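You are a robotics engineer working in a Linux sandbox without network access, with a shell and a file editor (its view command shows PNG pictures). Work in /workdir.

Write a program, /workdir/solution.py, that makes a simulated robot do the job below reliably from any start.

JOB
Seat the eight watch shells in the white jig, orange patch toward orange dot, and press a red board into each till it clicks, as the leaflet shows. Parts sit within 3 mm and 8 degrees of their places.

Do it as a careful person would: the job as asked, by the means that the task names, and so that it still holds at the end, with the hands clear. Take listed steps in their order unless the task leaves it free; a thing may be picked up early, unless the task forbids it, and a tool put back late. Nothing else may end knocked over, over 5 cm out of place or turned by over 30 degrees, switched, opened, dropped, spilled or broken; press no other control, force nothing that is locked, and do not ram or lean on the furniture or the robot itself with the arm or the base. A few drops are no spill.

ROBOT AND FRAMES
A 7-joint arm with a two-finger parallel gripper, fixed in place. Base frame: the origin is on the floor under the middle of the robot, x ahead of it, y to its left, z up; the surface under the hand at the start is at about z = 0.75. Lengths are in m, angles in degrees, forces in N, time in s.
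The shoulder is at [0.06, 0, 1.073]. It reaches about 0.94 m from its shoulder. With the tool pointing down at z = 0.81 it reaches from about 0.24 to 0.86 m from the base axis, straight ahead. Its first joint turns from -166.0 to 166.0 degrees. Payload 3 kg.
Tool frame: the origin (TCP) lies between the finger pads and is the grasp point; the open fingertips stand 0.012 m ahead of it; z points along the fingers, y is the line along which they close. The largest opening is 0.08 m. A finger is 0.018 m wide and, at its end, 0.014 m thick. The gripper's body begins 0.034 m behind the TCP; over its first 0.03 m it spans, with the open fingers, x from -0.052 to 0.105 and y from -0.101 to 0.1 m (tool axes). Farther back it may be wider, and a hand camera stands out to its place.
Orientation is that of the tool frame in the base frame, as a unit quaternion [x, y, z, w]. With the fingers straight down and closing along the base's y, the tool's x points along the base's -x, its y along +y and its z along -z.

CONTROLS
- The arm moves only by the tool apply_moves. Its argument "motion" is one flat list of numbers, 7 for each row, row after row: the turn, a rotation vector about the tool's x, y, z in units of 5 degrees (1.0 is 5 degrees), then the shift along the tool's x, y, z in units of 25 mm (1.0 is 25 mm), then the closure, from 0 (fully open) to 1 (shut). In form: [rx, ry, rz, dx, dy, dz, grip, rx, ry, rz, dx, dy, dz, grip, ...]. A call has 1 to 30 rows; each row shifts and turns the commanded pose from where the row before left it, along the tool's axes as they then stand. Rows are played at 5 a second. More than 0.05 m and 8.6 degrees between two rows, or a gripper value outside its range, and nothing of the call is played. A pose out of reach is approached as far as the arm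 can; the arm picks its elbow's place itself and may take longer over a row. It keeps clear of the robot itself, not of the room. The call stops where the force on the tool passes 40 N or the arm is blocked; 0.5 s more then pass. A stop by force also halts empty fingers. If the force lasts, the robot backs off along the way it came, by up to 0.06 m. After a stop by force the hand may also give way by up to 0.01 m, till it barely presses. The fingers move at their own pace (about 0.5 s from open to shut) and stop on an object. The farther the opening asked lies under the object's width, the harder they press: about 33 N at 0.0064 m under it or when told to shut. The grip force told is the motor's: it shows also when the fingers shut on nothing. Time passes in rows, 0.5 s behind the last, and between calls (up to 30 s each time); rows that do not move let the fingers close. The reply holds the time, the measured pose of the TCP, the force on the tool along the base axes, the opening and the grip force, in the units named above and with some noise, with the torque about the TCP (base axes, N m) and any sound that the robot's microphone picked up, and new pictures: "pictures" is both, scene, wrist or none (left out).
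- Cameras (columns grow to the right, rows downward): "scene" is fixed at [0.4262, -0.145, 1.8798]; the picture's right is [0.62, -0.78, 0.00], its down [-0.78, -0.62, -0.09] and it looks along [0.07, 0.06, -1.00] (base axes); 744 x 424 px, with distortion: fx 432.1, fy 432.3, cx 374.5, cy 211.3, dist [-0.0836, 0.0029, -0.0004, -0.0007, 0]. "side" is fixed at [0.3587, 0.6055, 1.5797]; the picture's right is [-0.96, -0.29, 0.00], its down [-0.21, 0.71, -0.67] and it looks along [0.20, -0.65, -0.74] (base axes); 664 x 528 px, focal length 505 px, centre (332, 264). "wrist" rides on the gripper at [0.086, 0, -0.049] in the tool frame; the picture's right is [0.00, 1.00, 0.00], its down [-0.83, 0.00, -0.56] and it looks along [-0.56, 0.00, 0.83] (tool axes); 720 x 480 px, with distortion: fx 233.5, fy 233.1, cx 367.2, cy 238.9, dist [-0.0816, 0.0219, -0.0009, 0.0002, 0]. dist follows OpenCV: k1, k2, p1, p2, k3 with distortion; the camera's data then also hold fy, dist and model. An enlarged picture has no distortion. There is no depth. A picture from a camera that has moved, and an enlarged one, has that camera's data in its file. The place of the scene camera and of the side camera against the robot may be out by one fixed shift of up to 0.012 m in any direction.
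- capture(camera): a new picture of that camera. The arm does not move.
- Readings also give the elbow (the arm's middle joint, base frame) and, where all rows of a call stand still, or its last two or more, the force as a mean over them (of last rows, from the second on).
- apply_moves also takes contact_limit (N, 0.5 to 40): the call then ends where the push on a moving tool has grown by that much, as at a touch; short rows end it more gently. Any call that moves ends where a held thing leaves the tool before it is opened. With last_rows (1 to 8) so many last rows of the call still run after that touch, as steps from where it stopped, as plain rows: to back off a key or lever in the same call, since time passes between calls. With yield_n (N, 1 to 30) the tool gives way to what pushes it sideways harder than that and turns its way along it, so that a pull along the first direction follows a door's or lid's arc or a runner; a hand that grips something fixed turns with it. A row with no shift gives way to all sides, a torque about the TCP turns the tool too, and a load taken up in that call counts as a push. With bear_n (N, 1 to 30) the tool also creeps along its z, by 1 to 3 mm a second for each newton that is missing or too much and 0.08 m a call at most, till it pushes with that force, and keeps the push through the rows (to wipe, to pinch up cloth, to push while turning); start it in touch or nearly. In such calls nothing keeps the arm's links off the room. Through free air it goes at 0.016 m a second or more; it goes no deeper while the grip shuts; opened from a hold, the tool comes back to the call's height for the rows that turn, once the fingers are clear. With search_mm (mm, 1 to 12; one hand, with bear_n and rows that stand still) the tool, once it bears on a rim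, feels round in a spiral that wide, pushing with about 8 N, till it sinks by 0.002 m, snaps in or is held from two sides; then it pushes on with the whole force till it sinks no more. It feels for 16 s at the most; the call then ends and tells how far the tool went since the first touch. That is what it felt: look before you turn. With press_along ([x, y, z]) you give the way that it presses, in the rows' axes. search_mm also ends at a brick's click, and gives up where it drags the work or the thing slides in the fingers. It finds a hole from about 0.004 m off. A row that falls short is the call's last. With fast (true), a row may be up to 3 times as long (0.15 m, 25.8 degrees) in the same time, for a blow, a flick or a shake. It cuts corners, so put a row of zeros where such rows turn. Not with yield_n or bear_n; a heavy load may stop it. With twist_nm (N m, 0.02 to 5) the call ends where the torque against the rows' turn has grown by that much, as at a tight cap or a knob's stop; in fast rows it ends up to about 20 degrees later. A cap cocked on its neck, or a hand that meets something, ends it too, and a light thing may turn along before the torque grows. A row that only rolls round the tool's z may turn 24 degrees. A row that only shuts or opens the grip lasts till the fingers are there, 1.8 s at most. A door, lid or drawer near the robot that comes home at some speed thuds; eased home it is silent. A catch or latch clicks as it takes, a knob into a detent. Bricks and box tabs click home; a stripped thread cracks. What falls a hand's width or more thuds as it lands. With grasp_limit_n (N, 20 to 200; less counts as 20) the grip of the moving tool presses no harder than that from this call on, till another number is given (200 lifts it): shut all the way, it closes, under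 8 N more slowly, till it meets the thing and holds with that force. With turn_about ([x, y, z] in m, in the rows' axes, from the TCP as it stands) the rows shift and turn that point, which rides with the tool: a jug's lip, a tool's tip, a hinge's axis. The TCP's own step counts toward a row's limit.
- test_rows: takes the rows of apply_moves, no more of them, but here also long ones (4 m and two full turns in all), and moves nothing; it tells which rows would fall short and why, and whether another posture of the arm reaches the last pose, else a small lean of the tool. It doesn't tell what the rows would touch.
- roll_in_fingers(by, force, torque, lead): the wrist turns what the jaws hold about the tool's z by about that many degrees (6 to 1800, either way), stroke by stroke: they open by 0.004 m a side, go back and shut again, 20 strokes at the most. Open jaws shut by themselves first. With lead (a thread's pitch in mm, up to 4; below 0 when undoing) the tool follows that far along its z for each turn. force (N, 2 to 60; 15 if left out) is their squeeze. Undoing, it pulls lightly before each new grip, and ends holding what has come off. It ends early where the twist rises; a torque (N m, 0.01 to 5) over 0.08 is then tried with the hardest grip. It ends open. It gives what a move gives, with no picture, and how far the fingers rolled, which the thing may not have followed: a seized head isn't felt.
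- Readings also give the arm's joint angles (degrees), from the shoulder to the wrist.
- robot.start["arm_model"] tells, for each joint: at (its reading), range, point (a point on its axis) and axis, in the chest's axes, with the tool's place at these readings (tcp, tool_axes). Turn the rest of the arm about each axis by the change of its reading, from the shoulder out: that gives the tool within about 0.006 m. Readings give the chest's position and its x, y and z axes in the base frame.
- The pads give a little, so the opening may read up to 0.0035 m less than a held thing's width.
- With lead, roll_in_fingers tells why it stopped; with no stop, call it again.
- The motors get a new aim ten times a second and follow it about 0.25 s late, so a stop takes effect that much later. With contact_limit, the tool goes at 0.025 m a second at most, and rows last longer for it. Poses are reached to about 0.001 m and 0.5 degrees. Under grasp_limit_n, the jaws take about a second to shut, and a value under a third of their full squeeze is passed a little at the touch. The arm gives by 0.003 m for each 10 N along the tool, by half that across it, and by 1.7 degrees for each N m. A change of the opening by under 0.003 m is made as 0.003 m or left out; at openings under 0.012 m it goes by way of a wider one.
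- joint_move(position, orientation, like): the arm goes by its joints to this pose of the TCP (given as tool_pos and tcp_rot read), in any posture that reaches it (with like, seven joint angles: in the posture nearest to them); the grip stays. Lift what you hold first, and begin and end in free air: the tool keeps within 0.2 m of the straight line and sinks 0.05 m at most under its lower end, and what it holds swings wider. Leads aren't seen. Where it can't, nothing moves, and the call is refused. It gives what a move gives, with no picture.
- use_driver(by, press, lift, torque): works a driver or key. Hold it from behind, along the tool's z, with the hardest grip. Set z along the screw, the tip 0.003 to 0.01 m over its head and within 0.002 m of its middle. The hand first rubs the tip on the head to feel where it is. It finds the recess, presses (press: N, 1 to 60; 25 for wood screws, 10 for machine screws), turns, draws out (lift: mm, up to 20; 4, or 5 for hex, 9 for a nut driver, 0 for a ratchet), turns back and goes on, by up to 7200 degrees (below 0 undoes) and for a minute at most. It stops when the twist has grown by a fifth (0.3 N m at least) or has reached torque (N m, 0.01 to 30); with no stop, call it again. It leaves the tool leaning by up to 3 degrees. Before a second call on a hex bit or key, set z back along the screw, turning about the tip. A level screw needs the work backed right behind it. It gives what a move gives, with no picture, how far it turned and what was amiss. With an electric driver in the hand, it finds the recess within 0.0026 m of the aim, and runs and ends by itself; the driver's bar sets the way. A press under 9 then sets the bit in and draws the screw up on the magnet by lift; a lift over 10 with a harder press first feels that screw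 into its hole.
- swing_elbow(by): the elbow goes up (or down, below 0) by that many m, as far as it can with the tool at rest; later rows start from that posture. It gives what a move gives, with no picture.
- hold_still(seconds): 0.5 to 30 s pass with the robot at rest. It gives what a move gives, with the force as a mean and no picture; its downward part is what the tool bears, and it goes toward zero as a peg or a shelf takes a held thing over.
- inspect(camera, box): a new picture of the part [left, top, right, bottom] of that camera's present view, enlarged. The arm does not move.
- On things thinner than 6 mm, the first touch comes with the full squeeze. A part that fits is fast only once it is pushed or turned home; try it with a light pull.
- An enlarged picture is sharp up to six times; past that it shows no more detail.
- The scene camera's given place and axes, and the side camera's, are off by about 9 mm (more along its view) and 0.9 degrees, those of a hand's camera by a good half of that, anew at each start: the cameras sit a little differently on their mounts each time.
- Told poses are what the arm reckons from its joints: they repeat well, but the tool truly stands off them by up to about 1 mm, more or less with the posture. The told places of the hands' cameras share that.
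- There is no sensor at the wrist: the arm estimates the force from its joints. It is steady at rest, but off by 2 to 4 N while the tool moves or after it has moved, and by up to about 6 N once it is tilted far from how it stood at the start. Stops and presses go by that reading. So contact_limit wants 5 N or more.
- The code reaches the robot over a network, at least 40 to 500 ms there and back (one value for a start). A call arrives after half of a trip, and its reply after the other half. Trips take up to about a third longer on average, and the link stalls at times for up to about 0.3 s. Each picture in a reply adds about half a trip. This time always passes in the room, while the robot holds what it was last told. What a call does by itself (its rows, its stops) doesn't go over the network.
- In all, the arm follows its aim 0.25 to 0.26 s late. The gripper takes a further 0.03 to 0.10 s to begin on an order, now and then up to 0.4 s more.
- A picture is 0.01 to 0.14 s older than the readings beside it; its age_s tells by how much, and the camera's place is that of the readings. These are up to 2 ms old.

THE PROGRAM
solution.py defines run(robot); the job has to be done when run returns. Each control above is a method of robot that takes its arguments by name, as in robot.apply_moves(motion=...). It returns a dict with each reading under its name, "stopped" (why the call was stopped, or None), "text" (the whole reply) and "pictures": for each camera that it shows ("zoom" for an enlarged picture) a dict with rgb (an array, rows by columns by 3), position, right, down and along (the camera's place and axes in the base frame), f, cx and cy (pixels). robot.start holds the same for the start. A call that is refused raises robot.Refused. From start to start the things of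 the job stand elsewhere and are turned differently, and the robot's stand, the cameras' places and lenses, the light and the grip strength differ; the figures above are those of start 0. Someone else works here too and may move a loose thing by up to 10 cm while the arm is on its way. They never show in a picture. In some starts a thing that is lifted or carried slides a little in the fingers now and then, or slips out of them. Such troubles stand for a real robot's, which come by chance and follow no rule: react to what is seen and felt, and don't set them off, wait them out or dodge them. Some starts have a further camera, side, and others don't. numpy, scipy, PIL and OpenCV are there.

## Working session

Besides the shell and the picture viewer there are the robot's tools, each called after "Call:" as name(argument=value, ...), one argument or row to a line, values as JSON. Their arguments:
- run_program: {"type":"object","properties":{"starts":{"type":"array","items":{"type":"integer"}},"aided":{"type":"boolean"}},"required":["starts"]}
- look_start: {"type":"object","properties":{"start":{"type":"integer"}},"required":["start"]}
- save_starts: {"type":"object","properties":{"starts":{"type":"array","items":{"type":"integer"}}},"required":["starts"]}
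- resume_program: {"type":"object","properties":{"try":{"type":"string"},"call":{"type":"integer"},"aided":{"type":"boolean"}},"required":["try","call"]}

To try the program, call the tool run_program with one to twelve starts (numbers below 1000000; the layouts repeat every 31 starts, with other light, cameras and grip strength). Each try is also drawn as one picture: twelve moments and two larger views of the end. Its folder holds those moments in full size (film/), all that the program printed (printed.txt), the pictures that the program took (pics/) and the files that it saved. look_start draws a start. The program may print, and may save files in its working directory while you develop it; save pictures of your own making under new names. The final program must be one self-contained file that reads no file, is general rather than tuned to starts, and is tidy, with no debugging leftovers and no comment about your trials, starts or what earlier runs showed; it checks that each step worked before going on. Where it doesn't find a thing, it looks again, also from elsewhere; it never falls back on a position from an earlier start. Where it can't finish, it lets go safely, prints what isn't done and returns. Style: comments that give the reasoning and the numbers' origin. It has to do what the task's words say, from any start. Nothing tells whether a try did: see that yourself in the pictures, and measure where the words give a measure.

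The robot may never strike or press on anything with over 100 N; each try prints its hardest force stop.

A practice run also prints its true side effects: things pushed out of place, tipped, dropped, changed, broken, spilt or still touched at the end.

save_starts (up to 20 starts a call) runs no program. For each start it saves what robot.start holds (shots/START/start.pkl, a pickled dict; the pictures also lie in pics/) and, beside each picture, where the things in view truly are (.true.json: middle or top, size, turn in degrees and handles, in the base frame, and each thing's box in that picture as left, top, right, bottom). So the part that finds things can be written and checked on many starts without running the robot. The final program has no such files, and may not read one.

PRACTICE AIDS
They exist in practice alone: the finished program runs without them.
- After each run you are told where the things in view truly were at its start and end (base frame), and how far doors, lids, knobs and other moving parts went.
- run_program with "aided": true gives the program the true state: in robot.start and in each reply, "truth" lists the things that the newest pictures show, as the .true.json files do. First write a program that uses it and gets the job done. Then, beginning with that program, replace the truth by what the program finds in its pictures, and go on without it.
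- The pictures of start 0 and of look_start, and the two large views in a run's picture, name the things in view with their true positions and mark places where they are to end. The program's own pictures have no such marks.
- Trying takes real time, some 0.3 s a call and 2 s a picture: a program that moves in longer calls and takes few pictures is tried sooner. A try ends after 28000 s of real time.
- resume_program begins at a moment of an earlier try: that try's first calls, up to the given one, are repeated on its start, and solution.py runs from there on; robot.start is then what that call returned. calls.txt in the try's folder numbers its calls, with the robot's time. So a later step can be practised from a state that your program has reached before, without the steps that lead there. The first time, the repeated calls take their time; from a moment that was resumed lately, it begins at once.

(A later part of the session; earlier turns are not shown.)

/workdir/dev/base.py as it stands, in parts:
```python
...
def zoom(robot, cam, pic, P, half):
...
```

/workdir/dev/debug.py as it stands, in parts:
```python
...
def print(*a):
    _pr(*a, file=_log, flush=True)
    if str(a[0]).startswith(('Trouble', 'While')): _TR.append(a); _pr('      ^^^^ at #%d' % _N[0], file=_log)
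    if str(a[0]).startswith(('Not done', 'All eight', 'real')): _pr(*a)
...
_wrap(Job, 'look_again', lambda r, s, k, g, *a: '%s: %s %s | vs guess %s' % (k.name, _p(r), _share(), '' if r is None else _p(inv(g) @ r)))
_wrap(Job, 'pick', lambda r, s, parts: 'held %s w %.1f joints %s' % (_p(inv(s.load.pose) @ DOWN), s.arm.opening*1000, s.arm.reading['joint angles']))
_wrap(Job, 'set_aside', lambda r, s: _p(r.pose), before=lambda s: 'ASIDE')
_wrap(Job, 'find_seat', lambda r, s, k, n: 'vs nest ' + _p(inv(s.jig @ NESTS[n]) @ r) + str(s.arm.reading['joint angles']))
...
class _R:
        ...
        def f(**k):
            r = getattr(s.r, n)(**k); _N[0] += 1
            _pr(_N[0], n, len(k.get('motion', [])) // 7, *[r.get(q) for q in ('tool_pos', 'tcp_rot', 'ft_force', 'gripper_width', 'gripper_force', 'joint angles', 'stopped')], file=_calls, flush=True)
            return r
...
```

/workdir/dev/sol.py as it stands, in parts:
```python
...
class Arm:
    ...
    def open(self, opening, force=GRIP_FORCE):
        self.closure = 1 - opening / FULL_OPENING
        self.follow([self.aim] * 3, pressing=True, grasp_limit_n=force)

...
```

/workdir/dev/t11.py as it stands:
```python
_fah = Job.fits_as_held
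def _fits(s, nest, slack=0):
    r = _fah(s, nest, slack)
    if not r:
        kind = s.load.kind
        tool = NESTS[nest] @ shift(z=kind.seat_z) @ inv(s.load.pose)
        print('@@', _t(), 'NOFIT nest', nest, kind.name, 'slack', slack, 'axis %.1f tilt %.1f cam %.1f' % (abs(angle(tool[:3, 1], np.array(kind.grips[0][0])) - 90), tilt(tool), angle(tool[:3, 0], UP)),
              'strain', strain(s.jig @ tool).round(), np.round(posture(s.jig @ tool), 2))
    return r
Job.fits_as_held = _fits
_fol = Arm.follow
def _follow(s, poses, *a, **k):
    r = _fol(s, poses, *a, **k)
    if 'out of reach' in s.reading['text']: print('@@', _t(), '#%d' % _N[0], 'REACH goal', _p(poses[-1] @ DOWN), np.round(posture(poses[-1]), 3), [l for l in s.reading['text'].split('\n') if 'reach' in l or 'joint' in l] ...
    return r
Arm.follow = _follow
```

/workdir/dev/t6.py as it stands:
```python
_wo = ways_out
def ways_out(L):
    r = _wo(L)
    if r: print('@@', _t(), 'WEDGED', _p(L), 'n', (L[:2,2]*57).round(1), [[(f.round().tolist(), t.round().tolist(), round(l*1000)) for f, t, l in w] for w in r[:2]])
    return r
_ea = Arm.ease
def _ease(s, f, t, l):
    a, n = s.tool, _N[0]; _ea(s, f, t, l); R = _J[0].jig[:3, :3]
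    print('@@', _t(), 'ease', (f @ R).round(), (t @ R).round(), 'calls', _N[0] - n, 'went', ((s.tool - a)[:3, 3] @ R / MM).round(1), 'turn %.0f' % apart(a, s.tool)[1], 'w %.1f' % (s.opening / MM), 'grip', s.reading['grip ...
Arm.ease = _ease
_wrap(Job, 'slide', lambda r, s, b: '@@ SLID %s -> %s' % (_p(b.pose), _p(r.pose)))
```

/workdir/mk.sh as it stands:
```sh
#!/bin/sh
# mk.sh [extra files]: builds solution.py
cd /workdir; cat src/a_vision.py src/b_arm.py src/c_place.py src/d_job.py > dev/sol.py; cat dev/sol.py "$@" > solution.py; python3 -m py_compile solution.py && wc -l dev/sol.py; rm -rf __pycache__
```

```bash
cd /workdir && sed -i "s/_wrap(Job, 'pick', lambda r, s, parts:/_wrap(Job, 'pick', lambda r, s, *a:/; s/_wrap(Job, 'set_aside', lambda r, s: _p(r.pose), before=lambda s: 'ASIDE')/_wrap(Job, 'set_aside', lambda r, s, *a: _p(r.pose), before=lambda s, *a: 'ASIDE')/" dev/debug.py && ./mk.sh dev/debug.py dev/t6.py dev/t11.py; sed -n 26,70p runs/041_start357/log.txt | cut -c1-230
```

```text
1582 dev/sol.py
 104.3 #59    look_at shell near [0.563 0.479 0.756]: [562.  478.6 753.6] yaw 117.5 tilt 0.4 share 0.99
 104.3 #59    survey SURVEY blue ['[520.9 495.8 749.6] yaw 25.5 tilt 0.0', '[ 572.9 -198.1  749.6] yaw 179.6 tilt 0.0'] leaflet [[0.805, 0.354, 0.75], [0.791, -0.076, 0.75]] parts Counter({'board': 8, 'shell': 8})
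 113.5 #62    look_again board: [714.7  46.3 749.8] yaw 150.5 tilt 0.3 share 0.82 | vs guess [-0.2  0.  -0.4] yaw 0.1 tilt 0.3
 119.9 #65    feel left [ 0.3 -0.3  0.7] F [0.4, -0.8, 0.9] 
 124.0 #67    feel left [0.2 0.4 0.1] F [1.6, -1.1, -0.6] 
 125.2 #68    pick held [28.3 -0.4 24.4] yaw -86.9 tilt 18.4 w 2.8 joints [8.9, 39.5, -1.6, 100.2, -11.3, 48.7, -51.0]
 125.2 #69    look_again board: [710.1  50.  778. ] yaw 150.8 tilt 15.8 share 0.77 | vs guess [-0.8 -0.4  0.4] yaw 0.5 tilt 1.2
 125.2 #69 set_aside > ASIDE
 127.2 #70    follow stopped=stopped in row 6: the held thing left the tool; the commanded pose is now the measured one heard=None F [1.8, -0.1, 1.9] at [0.6617, 0.0702, 0.8327] j [11.1, 33.0, -3.4, 107.4, -5.2, 48.4, -32.0]
Trouble: stopped in row 6: the held thing left the tool; the commanded pose is now the measured one.
      ^^^^ at #70
 128.6 #71 fill > ======== shell 0
 151.8 #82    look_at board near [ 0.468 -0.157  0.756]: [ 461.9 -158.7  762. ] yaw -7.3 tilt 0.2 share 0.83
 155.5 #85    look_at board near [ 0.536 -0.225  0.756]: [ 535.7 -228.2  762.2] yaw 114.2 tilt 21.5 share 0.81
 159.5 #88    look_at board near [ 0.602 -0.291  0.756]: [ 602.5 -286.5  758.5] yaw -117.1 tilt 16.1 share 0.88
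 162.9 #90    look_at board near [ 0.732 -0.213  0.756]: [ 737.5 -211.6  750.4] yaw 151.3 tilt 0.3 share 0.81
 165.5 #92    look_at board near [ 0.826 -0.258  0.756]: [ 832.4 -256.3  750.4] yaw -92.0 tilt 0.4 share 0.86
 168.4 #94    look_at board near [ 0.758 -0.335  0.756]: [ 765.1 -338.3  749.5] yaw 104.5 tilt 0.2 share 0.83
 173.1 #96    look_at board near [ 0.686 -0.035  0.756]: [687.7 -39.4 750. ] yaw 16.2 tilt 0.2 share 0.79
 181.8 #100    look_at board near [0.728 0.091 0.756]: None share 0.33
 190.0 #104    look_at shell near [0.708 0.099 0.756]: None share 0.40
 195.8 #106    look_at shell near [0.563 0.479 0.756]: [562.1 478.7 753.8] yaw 117.5 tilt 0.2 share 1.00
 198.3 #108    look_at shell near [0.511 0.457 0.756]: [510.9 456.1 753.7] yaw -68.4 tilt 0.4 share 0.99
 200.9 #110    look_at shell near [0.459 0.435 0.756]: [459.7 433.4 753.7] yaw -65.8 tilt 0.3 share 0.99
 203.5 #112    look_at shell near [0.429 0.503 0.756]: [429.7 501.3 753.8] yaw -58.8 tilt 0.3 share 0.99
 206.0 #114    look_at shell near [0.481 0.525 0.756]: [481.2 523.9 753.6] yaw 103.2 tilt 0.3 share 0.99
 208.6 #116    look_at shell near [0.533 0.549 0.756]: [532.  546.4 753.9] yaw -77.0 tilt 0.3 share 0.97
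 211.2 #118    look_at shell near [0.585 0.571 0.756]: [583.4 569.1 753.8] yaw -67.7 tilt 0.3 share 0.99
 213.7 #120    look_at shell near [0.615 0.503 0.756]: [613.1 501.4 753.7] yaw -56.6 tilt 0.3 share 1.00
 213.7 #120    survey SURVEY blue ['[520.5 495.9 749.6] yaw 25.3 tilt 0.0', '[ 572.1 -198.2  749.6] yaw 179.7 tilt 0.0'] leaflet [[0.806, 0.359, 0.75], [0.791, -0.07, 0.75]] parts Counter({'shell': 8, 'board': 7})
 223.2 #124    look_again shell: [531.8 546.2 753.6] yaw -76.9 tilt 0.1 share 1.00 | vs guess [ 0.2 -0.2 -0.3] yaw 0.1 tilt 0.3
 228.8 #127    feel left [0.5 0.3 0.5] F [-0.4, 0.0, 2.2] 
 232.1 #129    feel left [ 0.6 -0.2  1.2] F [-1.7, -1.0, -0.2] 
```

View /workdir/runs/041_start357/film.png

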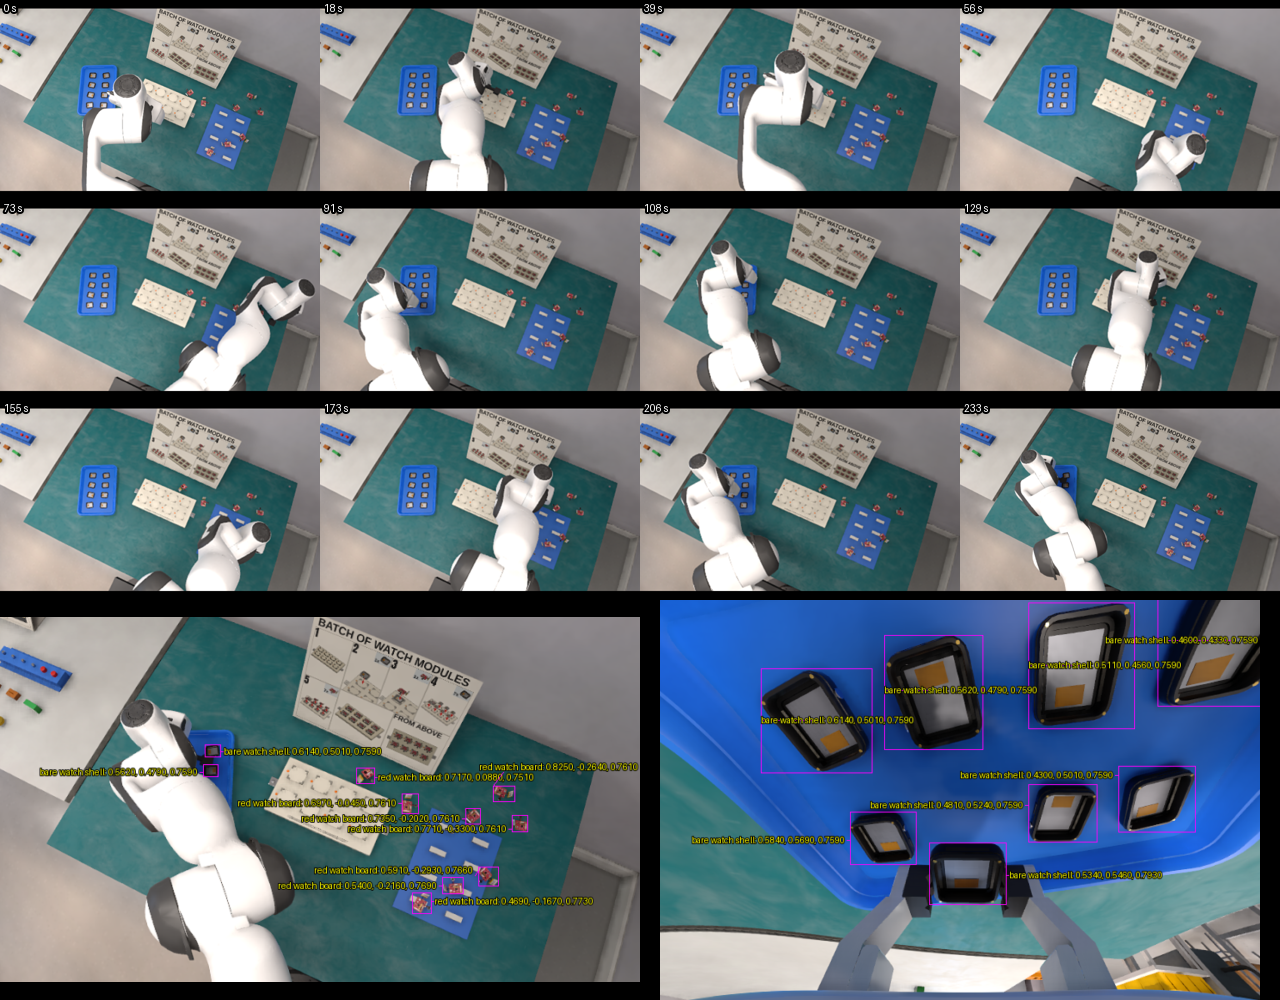

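```bash
cd /workdir && ls runs/041_start357/pics | grep -E "^(09[5-9]|10[0-9]).*png" | tr '\n' ' '; python3 - <<'EOF'
import glob
from PIL import Image
fs = [f for f in sorted(glob.glob('/workdir/runs/041_start357/pics/*.png')) if 97 <= int(f.split('/')[-1][:3]) <= 104]
print(fs)
ims = [Image.open(f).convert('RGB').resize((600, 400)) for f in fs[:4]]
o = Image.new('RGB', (1200, 800))
for i, m in enumerate(ims): o.paste(m, (600 * (i % 2), 400 * (i // 2)))
o.save('/workdir/dev/x.png')
EOF
grep -h -c "held thing left" runs/0{11,27,37,38,39,40}_*/printed.txt runs/0{11,27,37,40}_*/log.txt 2>/dev/null | paste -sd+ | bc
```

```text
096_wrist.png 100_wrist.png 103_zoom.png 107_zoom.png ['/workdir/runs/041_start357/pics/100_wrist.png', '/workdir/runs/041_start357/pics/103_zoom.png']bash: bc: command not found
```

View /workdir/dev/x.png

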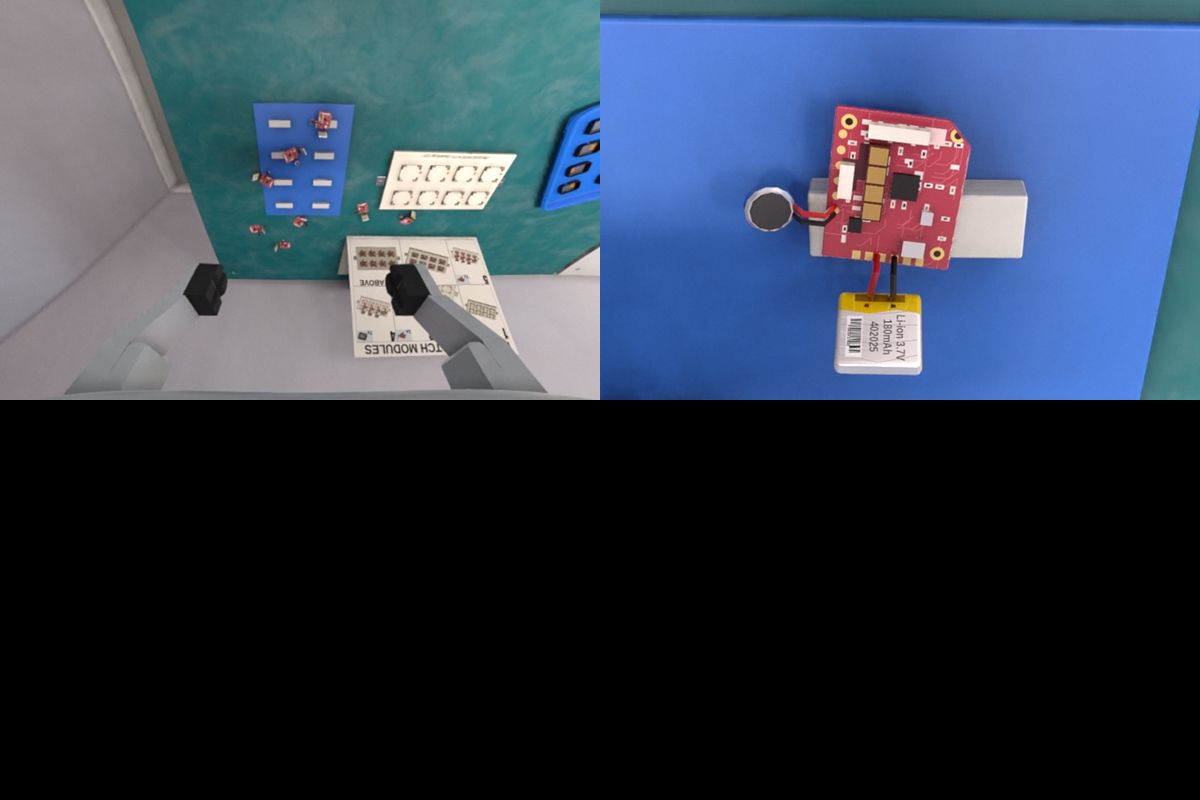

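```bash
cd /workdir && python3 - <<'EOF'
import glob
from PIL import Image
fs = [f for f in sorted(glob.glob('/workdir/runs/041_start357/pics/*zoom.png')) if 100 < int(f.split('/')[-1][:3])][7:11]
print(fs)
ims = [Image.open(f).convert('RGB').resize((600, 400)) for f in fs[:4]]
o = Image.new('RGB', (1200, 800))
for i, m in enumerate(ims): o.paste(m, (600 * (i % 2), 400 * (i // 2)))
o.save('/workdir/dev/x.png')
EOF
cat runs/0{11,27,37,38,39,40}_*/printed.txt runs/0{11,27,37,40}_*/log.txt 2>/dev/null | grep -c -E "^(Trouble|While).*held thing left"
```

```text
['/workdir/runs/041_start357/pics/122_zoom.png', '/workdir/runs/041_start357/pics/124_zoom.png', '/workdir/runs/041_start357/pics/127_zoom.png', '/workdir/runs/041_start357/pics/129_zoom.png']
146
```

View /workdir/dev/x.png

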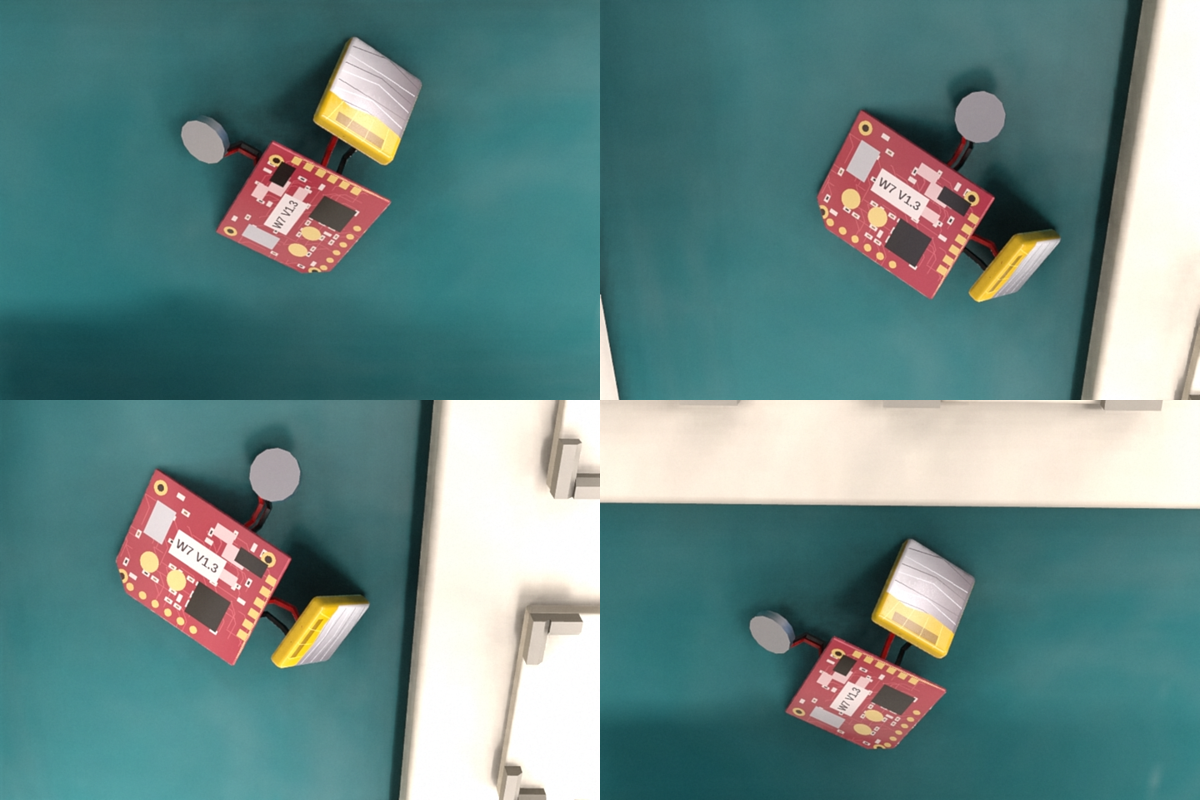

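```bash
cd /workdir && for d in runs/0{08,11,27,37,38,39,40}_*; do n=$(cat $d/printed.txt $d/log.txt 2>/dev/null | grep -c -E "^(Trouble|While).*(held thing left|slipped)"); [ $n -gt 0 ] && echo -n "${d#runs/}:$n "; done; echo
```

```text
008_start1:1 011_start0:1 011_start10:5 011_start11:1 011_start12:29 011_start2:25 011_start3:30 011_start4:2 011_start7:1 011_start8:32 027_start12:1 027_start2:1 027_start39:1 027_start8:3 037_start4:2 038_start21:1 038_start22:1 038_start24:1 038_start25:2 039_start28:2 039_start30:1 039_start311:1 039_start312:1 039_start313:2 
```

Call:
run_program(
  starts=[30,317,371,367],
)

```text
start 30: the program ran to its end; ended at 1135 s after 614 calls; force stops 0; side effects: none; picture: runs/042_start30/film.png
truly, at the start (base frame, m): bare watch shell middle [0.456, 0.691, 0.759], turned -89.0 degrees; bare watch shell middle [0.447, 0.617, 0.759], turned -96.0 degrees; bare watch shell middle [0.512, 0.684, 0.759], turned 72.0 degrees; bare watch shell middle [0.503, 0.611, 0.759], turned -99.0 degrees; bare watch shell middle [0.567, 0.678, 0.759], turned -108.0 degrees; bare watch shell middle [0.558, 0.604, 0.759], turned 87.0 degrees; bare watch shell middle [0.623, 0.671, 0.759], turned -98.0 degrees; bare watch shell middle [0.614, 0.598, 0.759], turned -87.0 degrees; red watch board middle [0.771, 0.279, 0.761], turned 83.0 degrees; red watch board middle [0.461, 0.17, 0.761], turned -11.0 degrees; red watch board middle [0.441, 0.093, 0.761], turned -67.0 degrees; red watch board middle [0.694, -0.065, 0.769], turned 56.0 degrees; red watch board middle [0.667, 0.193, 0.771], turned -158.0 degrees; red watch board middle [0.528, -0.043, 0.77], turned -146.0 degrees; red watch board middle [0.556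, 0.175, 0.761], turned 131.0 degrees; red watch board middle [0.825, -0.059, 0.761], turned -151.0 degrees
truly, at the end (base frame, m): bare watch shell middle [0.646, 0.318, 0.771], turned -90.0 degrees; bare watch shell middle [0.645, 0.388, 0.771], turned -90.0 degrees; bare watch shell middle [0.576, 0.458, 0.771], turned -90.0 degrees; bare watch shell middle [0.645, 0.458, 0.771], turned -90.0 degrees; bare watch shell middle [0.575, 0.318, 0.771], turned -90.0 degrees; bare watch shell middle [0.645, 0.248, 0.771], turned -90.0 degrees; bare watch shell middle [0.575, 0.248, 0.771], turned -90.0 degrees; bare watch shell middle [0.575, 0.388, 0.771], turned -90.0 degrees; red watch board middle [0.568, 0.45, 0.781], turned -90.0 degrees; red watch board middle [0.637, 0.451, 0.781], turned -90.0 degrees; red watch board middle [0.638, 0.311, 0.781], turned -91.0 degrees; red watch board middle [0.568, 0.31, 0.781], turned -90.0 degrees; red watch board middle [0.638, 0.38, 0.781], turned -91.0 degrees; red watch board middle [0.568, 0.241, 0.781], turned -90.0 degrees; red watch board middle [0.568, 0.381, 0.781], turned -90.0 degrees; red watch board middle [0.638, 0.24, 0.781], turned -90.0 degrees
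All eight shells are seated, and each board has clicked home.
real 718 cpu 30 troubles 1

start 317: the program ran to its end; ended at 769 s after 525 calls; force stops 0; side effects: none; picture: runs/042_start317/film.png
truly, at the start (base frame, m): bare watch shell middle [0.484, 0.579, 0.759], turned -97.0 degrees; bare watch shell middle [0.465, 0.507, 0.759], turned -104.0 degrees; bare watch shell middle [0.538, 0.564, 0.759], turned 65.0 degrees; bare watch shell middle [0.519, 0.493, 0.759], turned -107.0 degrees; bare watch shell middle [0.592, 0.55, 0.759], turned -116.0 degrees; bare watch shell middle [0.574, 0.479, 0.759], turned 79.0 degrees; bare watch shell middle [0.647, 0.536, 0.759], turned -106.0 degrees; bare watch shell middle [0.628, 0.464, 0.759], turned -95.0 degrees; red watch board middle [0.492, -0.028, 0.761], turned -43.0 degrees; red watch board middle [0.822, -0.214, 0.761], turned 91.0 degrees; red watch board middle [0.827, -0.125, 0.761], turned -100.0 degrees; red watch board middle [0.759, 0.07, 0.761], turned 68.0 degrees; red watch board middle [0.514, -0.221, 0.768], turned -39.0 degrees; red watch board middle [0.742, -0.079, 0.762], turned -109.0 degrees; red watch board middle [0.718, 0.176, 0.761], turned 61.0 degrees; red watch board middle [0.635, -0.119, 0.765], turned -173.0 degrees
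truly, at the end (base frame, m): bare watch shell middle [0.575, 0.188, 0.771], turned -91.0 degrees; bare watch shell middle [0.576, 0.258, 0.771], turned -90.0 degrees; bare watch shell middle [0.575, 0.118, 0.771], turned -90.0 degrees; bare watch shell middle [0.645, 0.188, 0.771], turned -90.0 degrees; bare watch shell middle [0.645, 0.258, 0.771], turned -90.0 degrees; bare watch shell middle [0.645, 0.048, 0.771], turned -91.0 degrees; bare watch shell middle [0.575, 0.049, 0.771], turned -90.0 degrees; bare watch shell middle [0.645, 0.118, 0.771], turned -90.0 degrees; red watch board middle [0.638, 0.18, 0.781], turned -90.0 degrees; red watch board middle [0.567, 0.18, 0.781], turned -90.0 degrees; red watch board middle [0.567, 0.041, 0.781], turned -90.0 degrees; red watch board middle [0.568, 0.111, 0.781], turned -91.0 degrees; red watch board middle [0.638, 0.251, 0.781], turned -90.0 degrees; red watch board middle [0.638, 0.111, 0.781], turned -90.0 degrees; red watch board middle [0.568, 0.251, 0.781], turned -90.0 degrees; red watch board middle [0.638, 0.04, 0.781], turned -90.0 degrees
All eight shells are seated, and each board has clicked home.
real 523 cpu 23 troubles 0

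start 371: the program ran to its end; ended at 1026 s after 569 calls; force stops 0; side effects: none; picture: runs/042_start371/film.png
truly, at the start (base frame, m): bare watch shell middle [0.456, 0.691, 0.759], turned -89.0 degrees; bare watch shell middle [0.447, 0.617, 0.759], turned -96.0 degrees; bare watch shell middle [0.512, 0.684, 0.759], turned 72.0 degrees; bare watch shell middle [0.503, 0.611, 0.759], turned -99.0 degrees; bare watch shell middle [0.567, 0.678, 0.759], turned -108.0 degrees; bare watch shell middle [0.558, 0.604, 0.759], turned 87.0 degrees; bare watch shell middle [0.623, 0.671, 0.759], turned -98.0 degrees; bare watch shell middle [0.614, 0.598, 0.759], turned -87.0 degrees; red watch board middle [0.771, 0.279, 0.761], turned 83.0 degrees; red watch board middle [0.461, 0.17, 0.761], turned -11.0 degrees; red watch board middle [0.441, 0.093, 0.761], turned -67.0 degrees; red watch board middle [0.694, -0.065, 0.769], turned 56.0 degrees; red watch board middle [0.667, 0.193, 0.771], turned -158.0 degrees; red watch board middle [0.528, -0.043, 0.77], turned -146.0 degrees; red watch board middle [0.556, 0.175, 0.761], turned 131.0 degrees; red watch board middle [0.825, -0.059, 0.761], turned -151.0 degrees
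truly, at the end (base frame, m): bare watch shell middle [0.645, 0.319, 0.771], turned -90.0 degrees; bare watch shell middle [0.645, 0.388, 0.771], turned -90.0 degrees; bare watch shell middle [0.575, 0.458, 0.771], turned -90.0 degrees; bare watch shell middle [0.645, 0.458, 0.771], turned -90.0 degrees; bare watch shell middle [0.574, 0.318, 0.771], turned -90.0 degrees; bare watch shell middle [0.644, 0.248, 0.771], turned -90.0 degrees; bare watch shell middle [0.575, 0.249, 0.771], turned -90.0 degrees; bare watch shell middle [0.575, 0.388, 0.771], turned -90.0 degrees; red watch board middle [0.567, 0.451, 0.781], turned -91.0 degrees; red watch board middle [0.638, 0.451, 0.781], turned -90.0 degrees; red watch board middle [0.637, 0.311, 0.781], turned -90.0 degrees; red watch board middle [0.567, 0.31, 0.781], turned -90.0 degrees; red watch board middle [0.637, 0.381, 0.781], turned -90.0 degrees; red watch board middle [0.568, 0.241, 0.781], turned -90.0 degrees; red watch board middle [0.568, 0.38, 0.781], turned -90.0 degrees; red watch board middle [0.637, 0.24, 0.781], turned -90.0 degrees
All eight shells are seated, and each board has clicked home.
real 658 cpu 25 troubles 0

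start 367: the program ran to its end; ended at 1029 s after 610 calls; force stops 0; side effects: none; picture: runs/042_start367/film.png
truly, at the start (base frame, m): bare watch shell middle [0.536, 0.522, 0.759], turned -90.0 degrees; bare watch shell middle [0.527, 0.448, 0.759], turned -97.0 degrees; bare watch shell middle [0.592, 0.515, 0.759], turned 72.0 degrees; bare watch shell middle [0.582, 0.441, 0.759], turned -100.0 degrees; bare watch shell middle [0.647, 0.508, 0.759], turned -108.0 degrees; bare watch shell middle [0.638, 0.434, 0.759], turned 86.0 degrees; bare watch shell middle [0.703, 0.5, 0.759], turned -99.0 degrees; bare watch shell middle [0.694, 0.427, 0.759], turned -88.0 degrees; red watch board middle [0.629, 0.087, 0.773], turned -78.0 degrees; red watch board middle [0.624, -0.022, 0.761], turned 165.0 degrees; red watch board middle [0.696, 0.162, 0.772], turned 176.0 degrees; red watch board middle [0.802, -0.05, 0.762], turned -174.0 degrees; red watch board middle [0.616, -0.204, 0.767], turned -153.0 degrees; red watch board middle [0.858, 0.05, 0.761], turned -82.0 degrees; red watch board middle [0.72, 0.01, 0.773], turned 76.0 degrees; red watch board middle [0.691, -0.314, 0.761], turned -128.0 degrees
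truly, at the end (base frame, m): bare watch shell middle [0.675, 0.189, 0.771], turned -90.0 degrees; bare watch shell middle [0.746, 0.188, 0.771], turned -90.0 degrees; bare watch shell middle [0.675, 0.118, 0.771], turned -90.0 degrees; bare watch shell middle [0.745, 0.258, 0.771], turned -90.0 degrees; bare watch shell middle [0.675, 0.258, 0.771], turned -90.0 degrees; bare watch shell middle [0.745, 0.048, 0.771], turned -90.0 degrees; bare watch shell middle [0.675, 0.048, 0.771], turned -90.0 degrees; bare watch shell middle [0.745, 0.118, 0.771], turned -90.0 degrees; red watch board middle [0.737, 0.11, 0.781], turned -90.0 degrees; red watch board middle [0.667, 0.11, 0.781], turned -90.0 degrees; red watch board middle [0.667, 0.25, 0.781], turned -90.0 degrees; red watch board middle [0.738, 0.18, 0.781], turned -90.0 degrees; red watch board middle [0.668, 0.181, 0.781], turned -90.0 degrees; red watch board middle [0.668, 0.041, 0.781], turned -90.0 degrees; red watch board middle [0.738, 0.25, 0.781], turned -90.0 degrees; red watch board middle [0.738, 0.041, 0.781], turned -90.0 degrees
All eight shells are seated, and each board has clicked home.
real 670 cpu 24 troubles 0
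```

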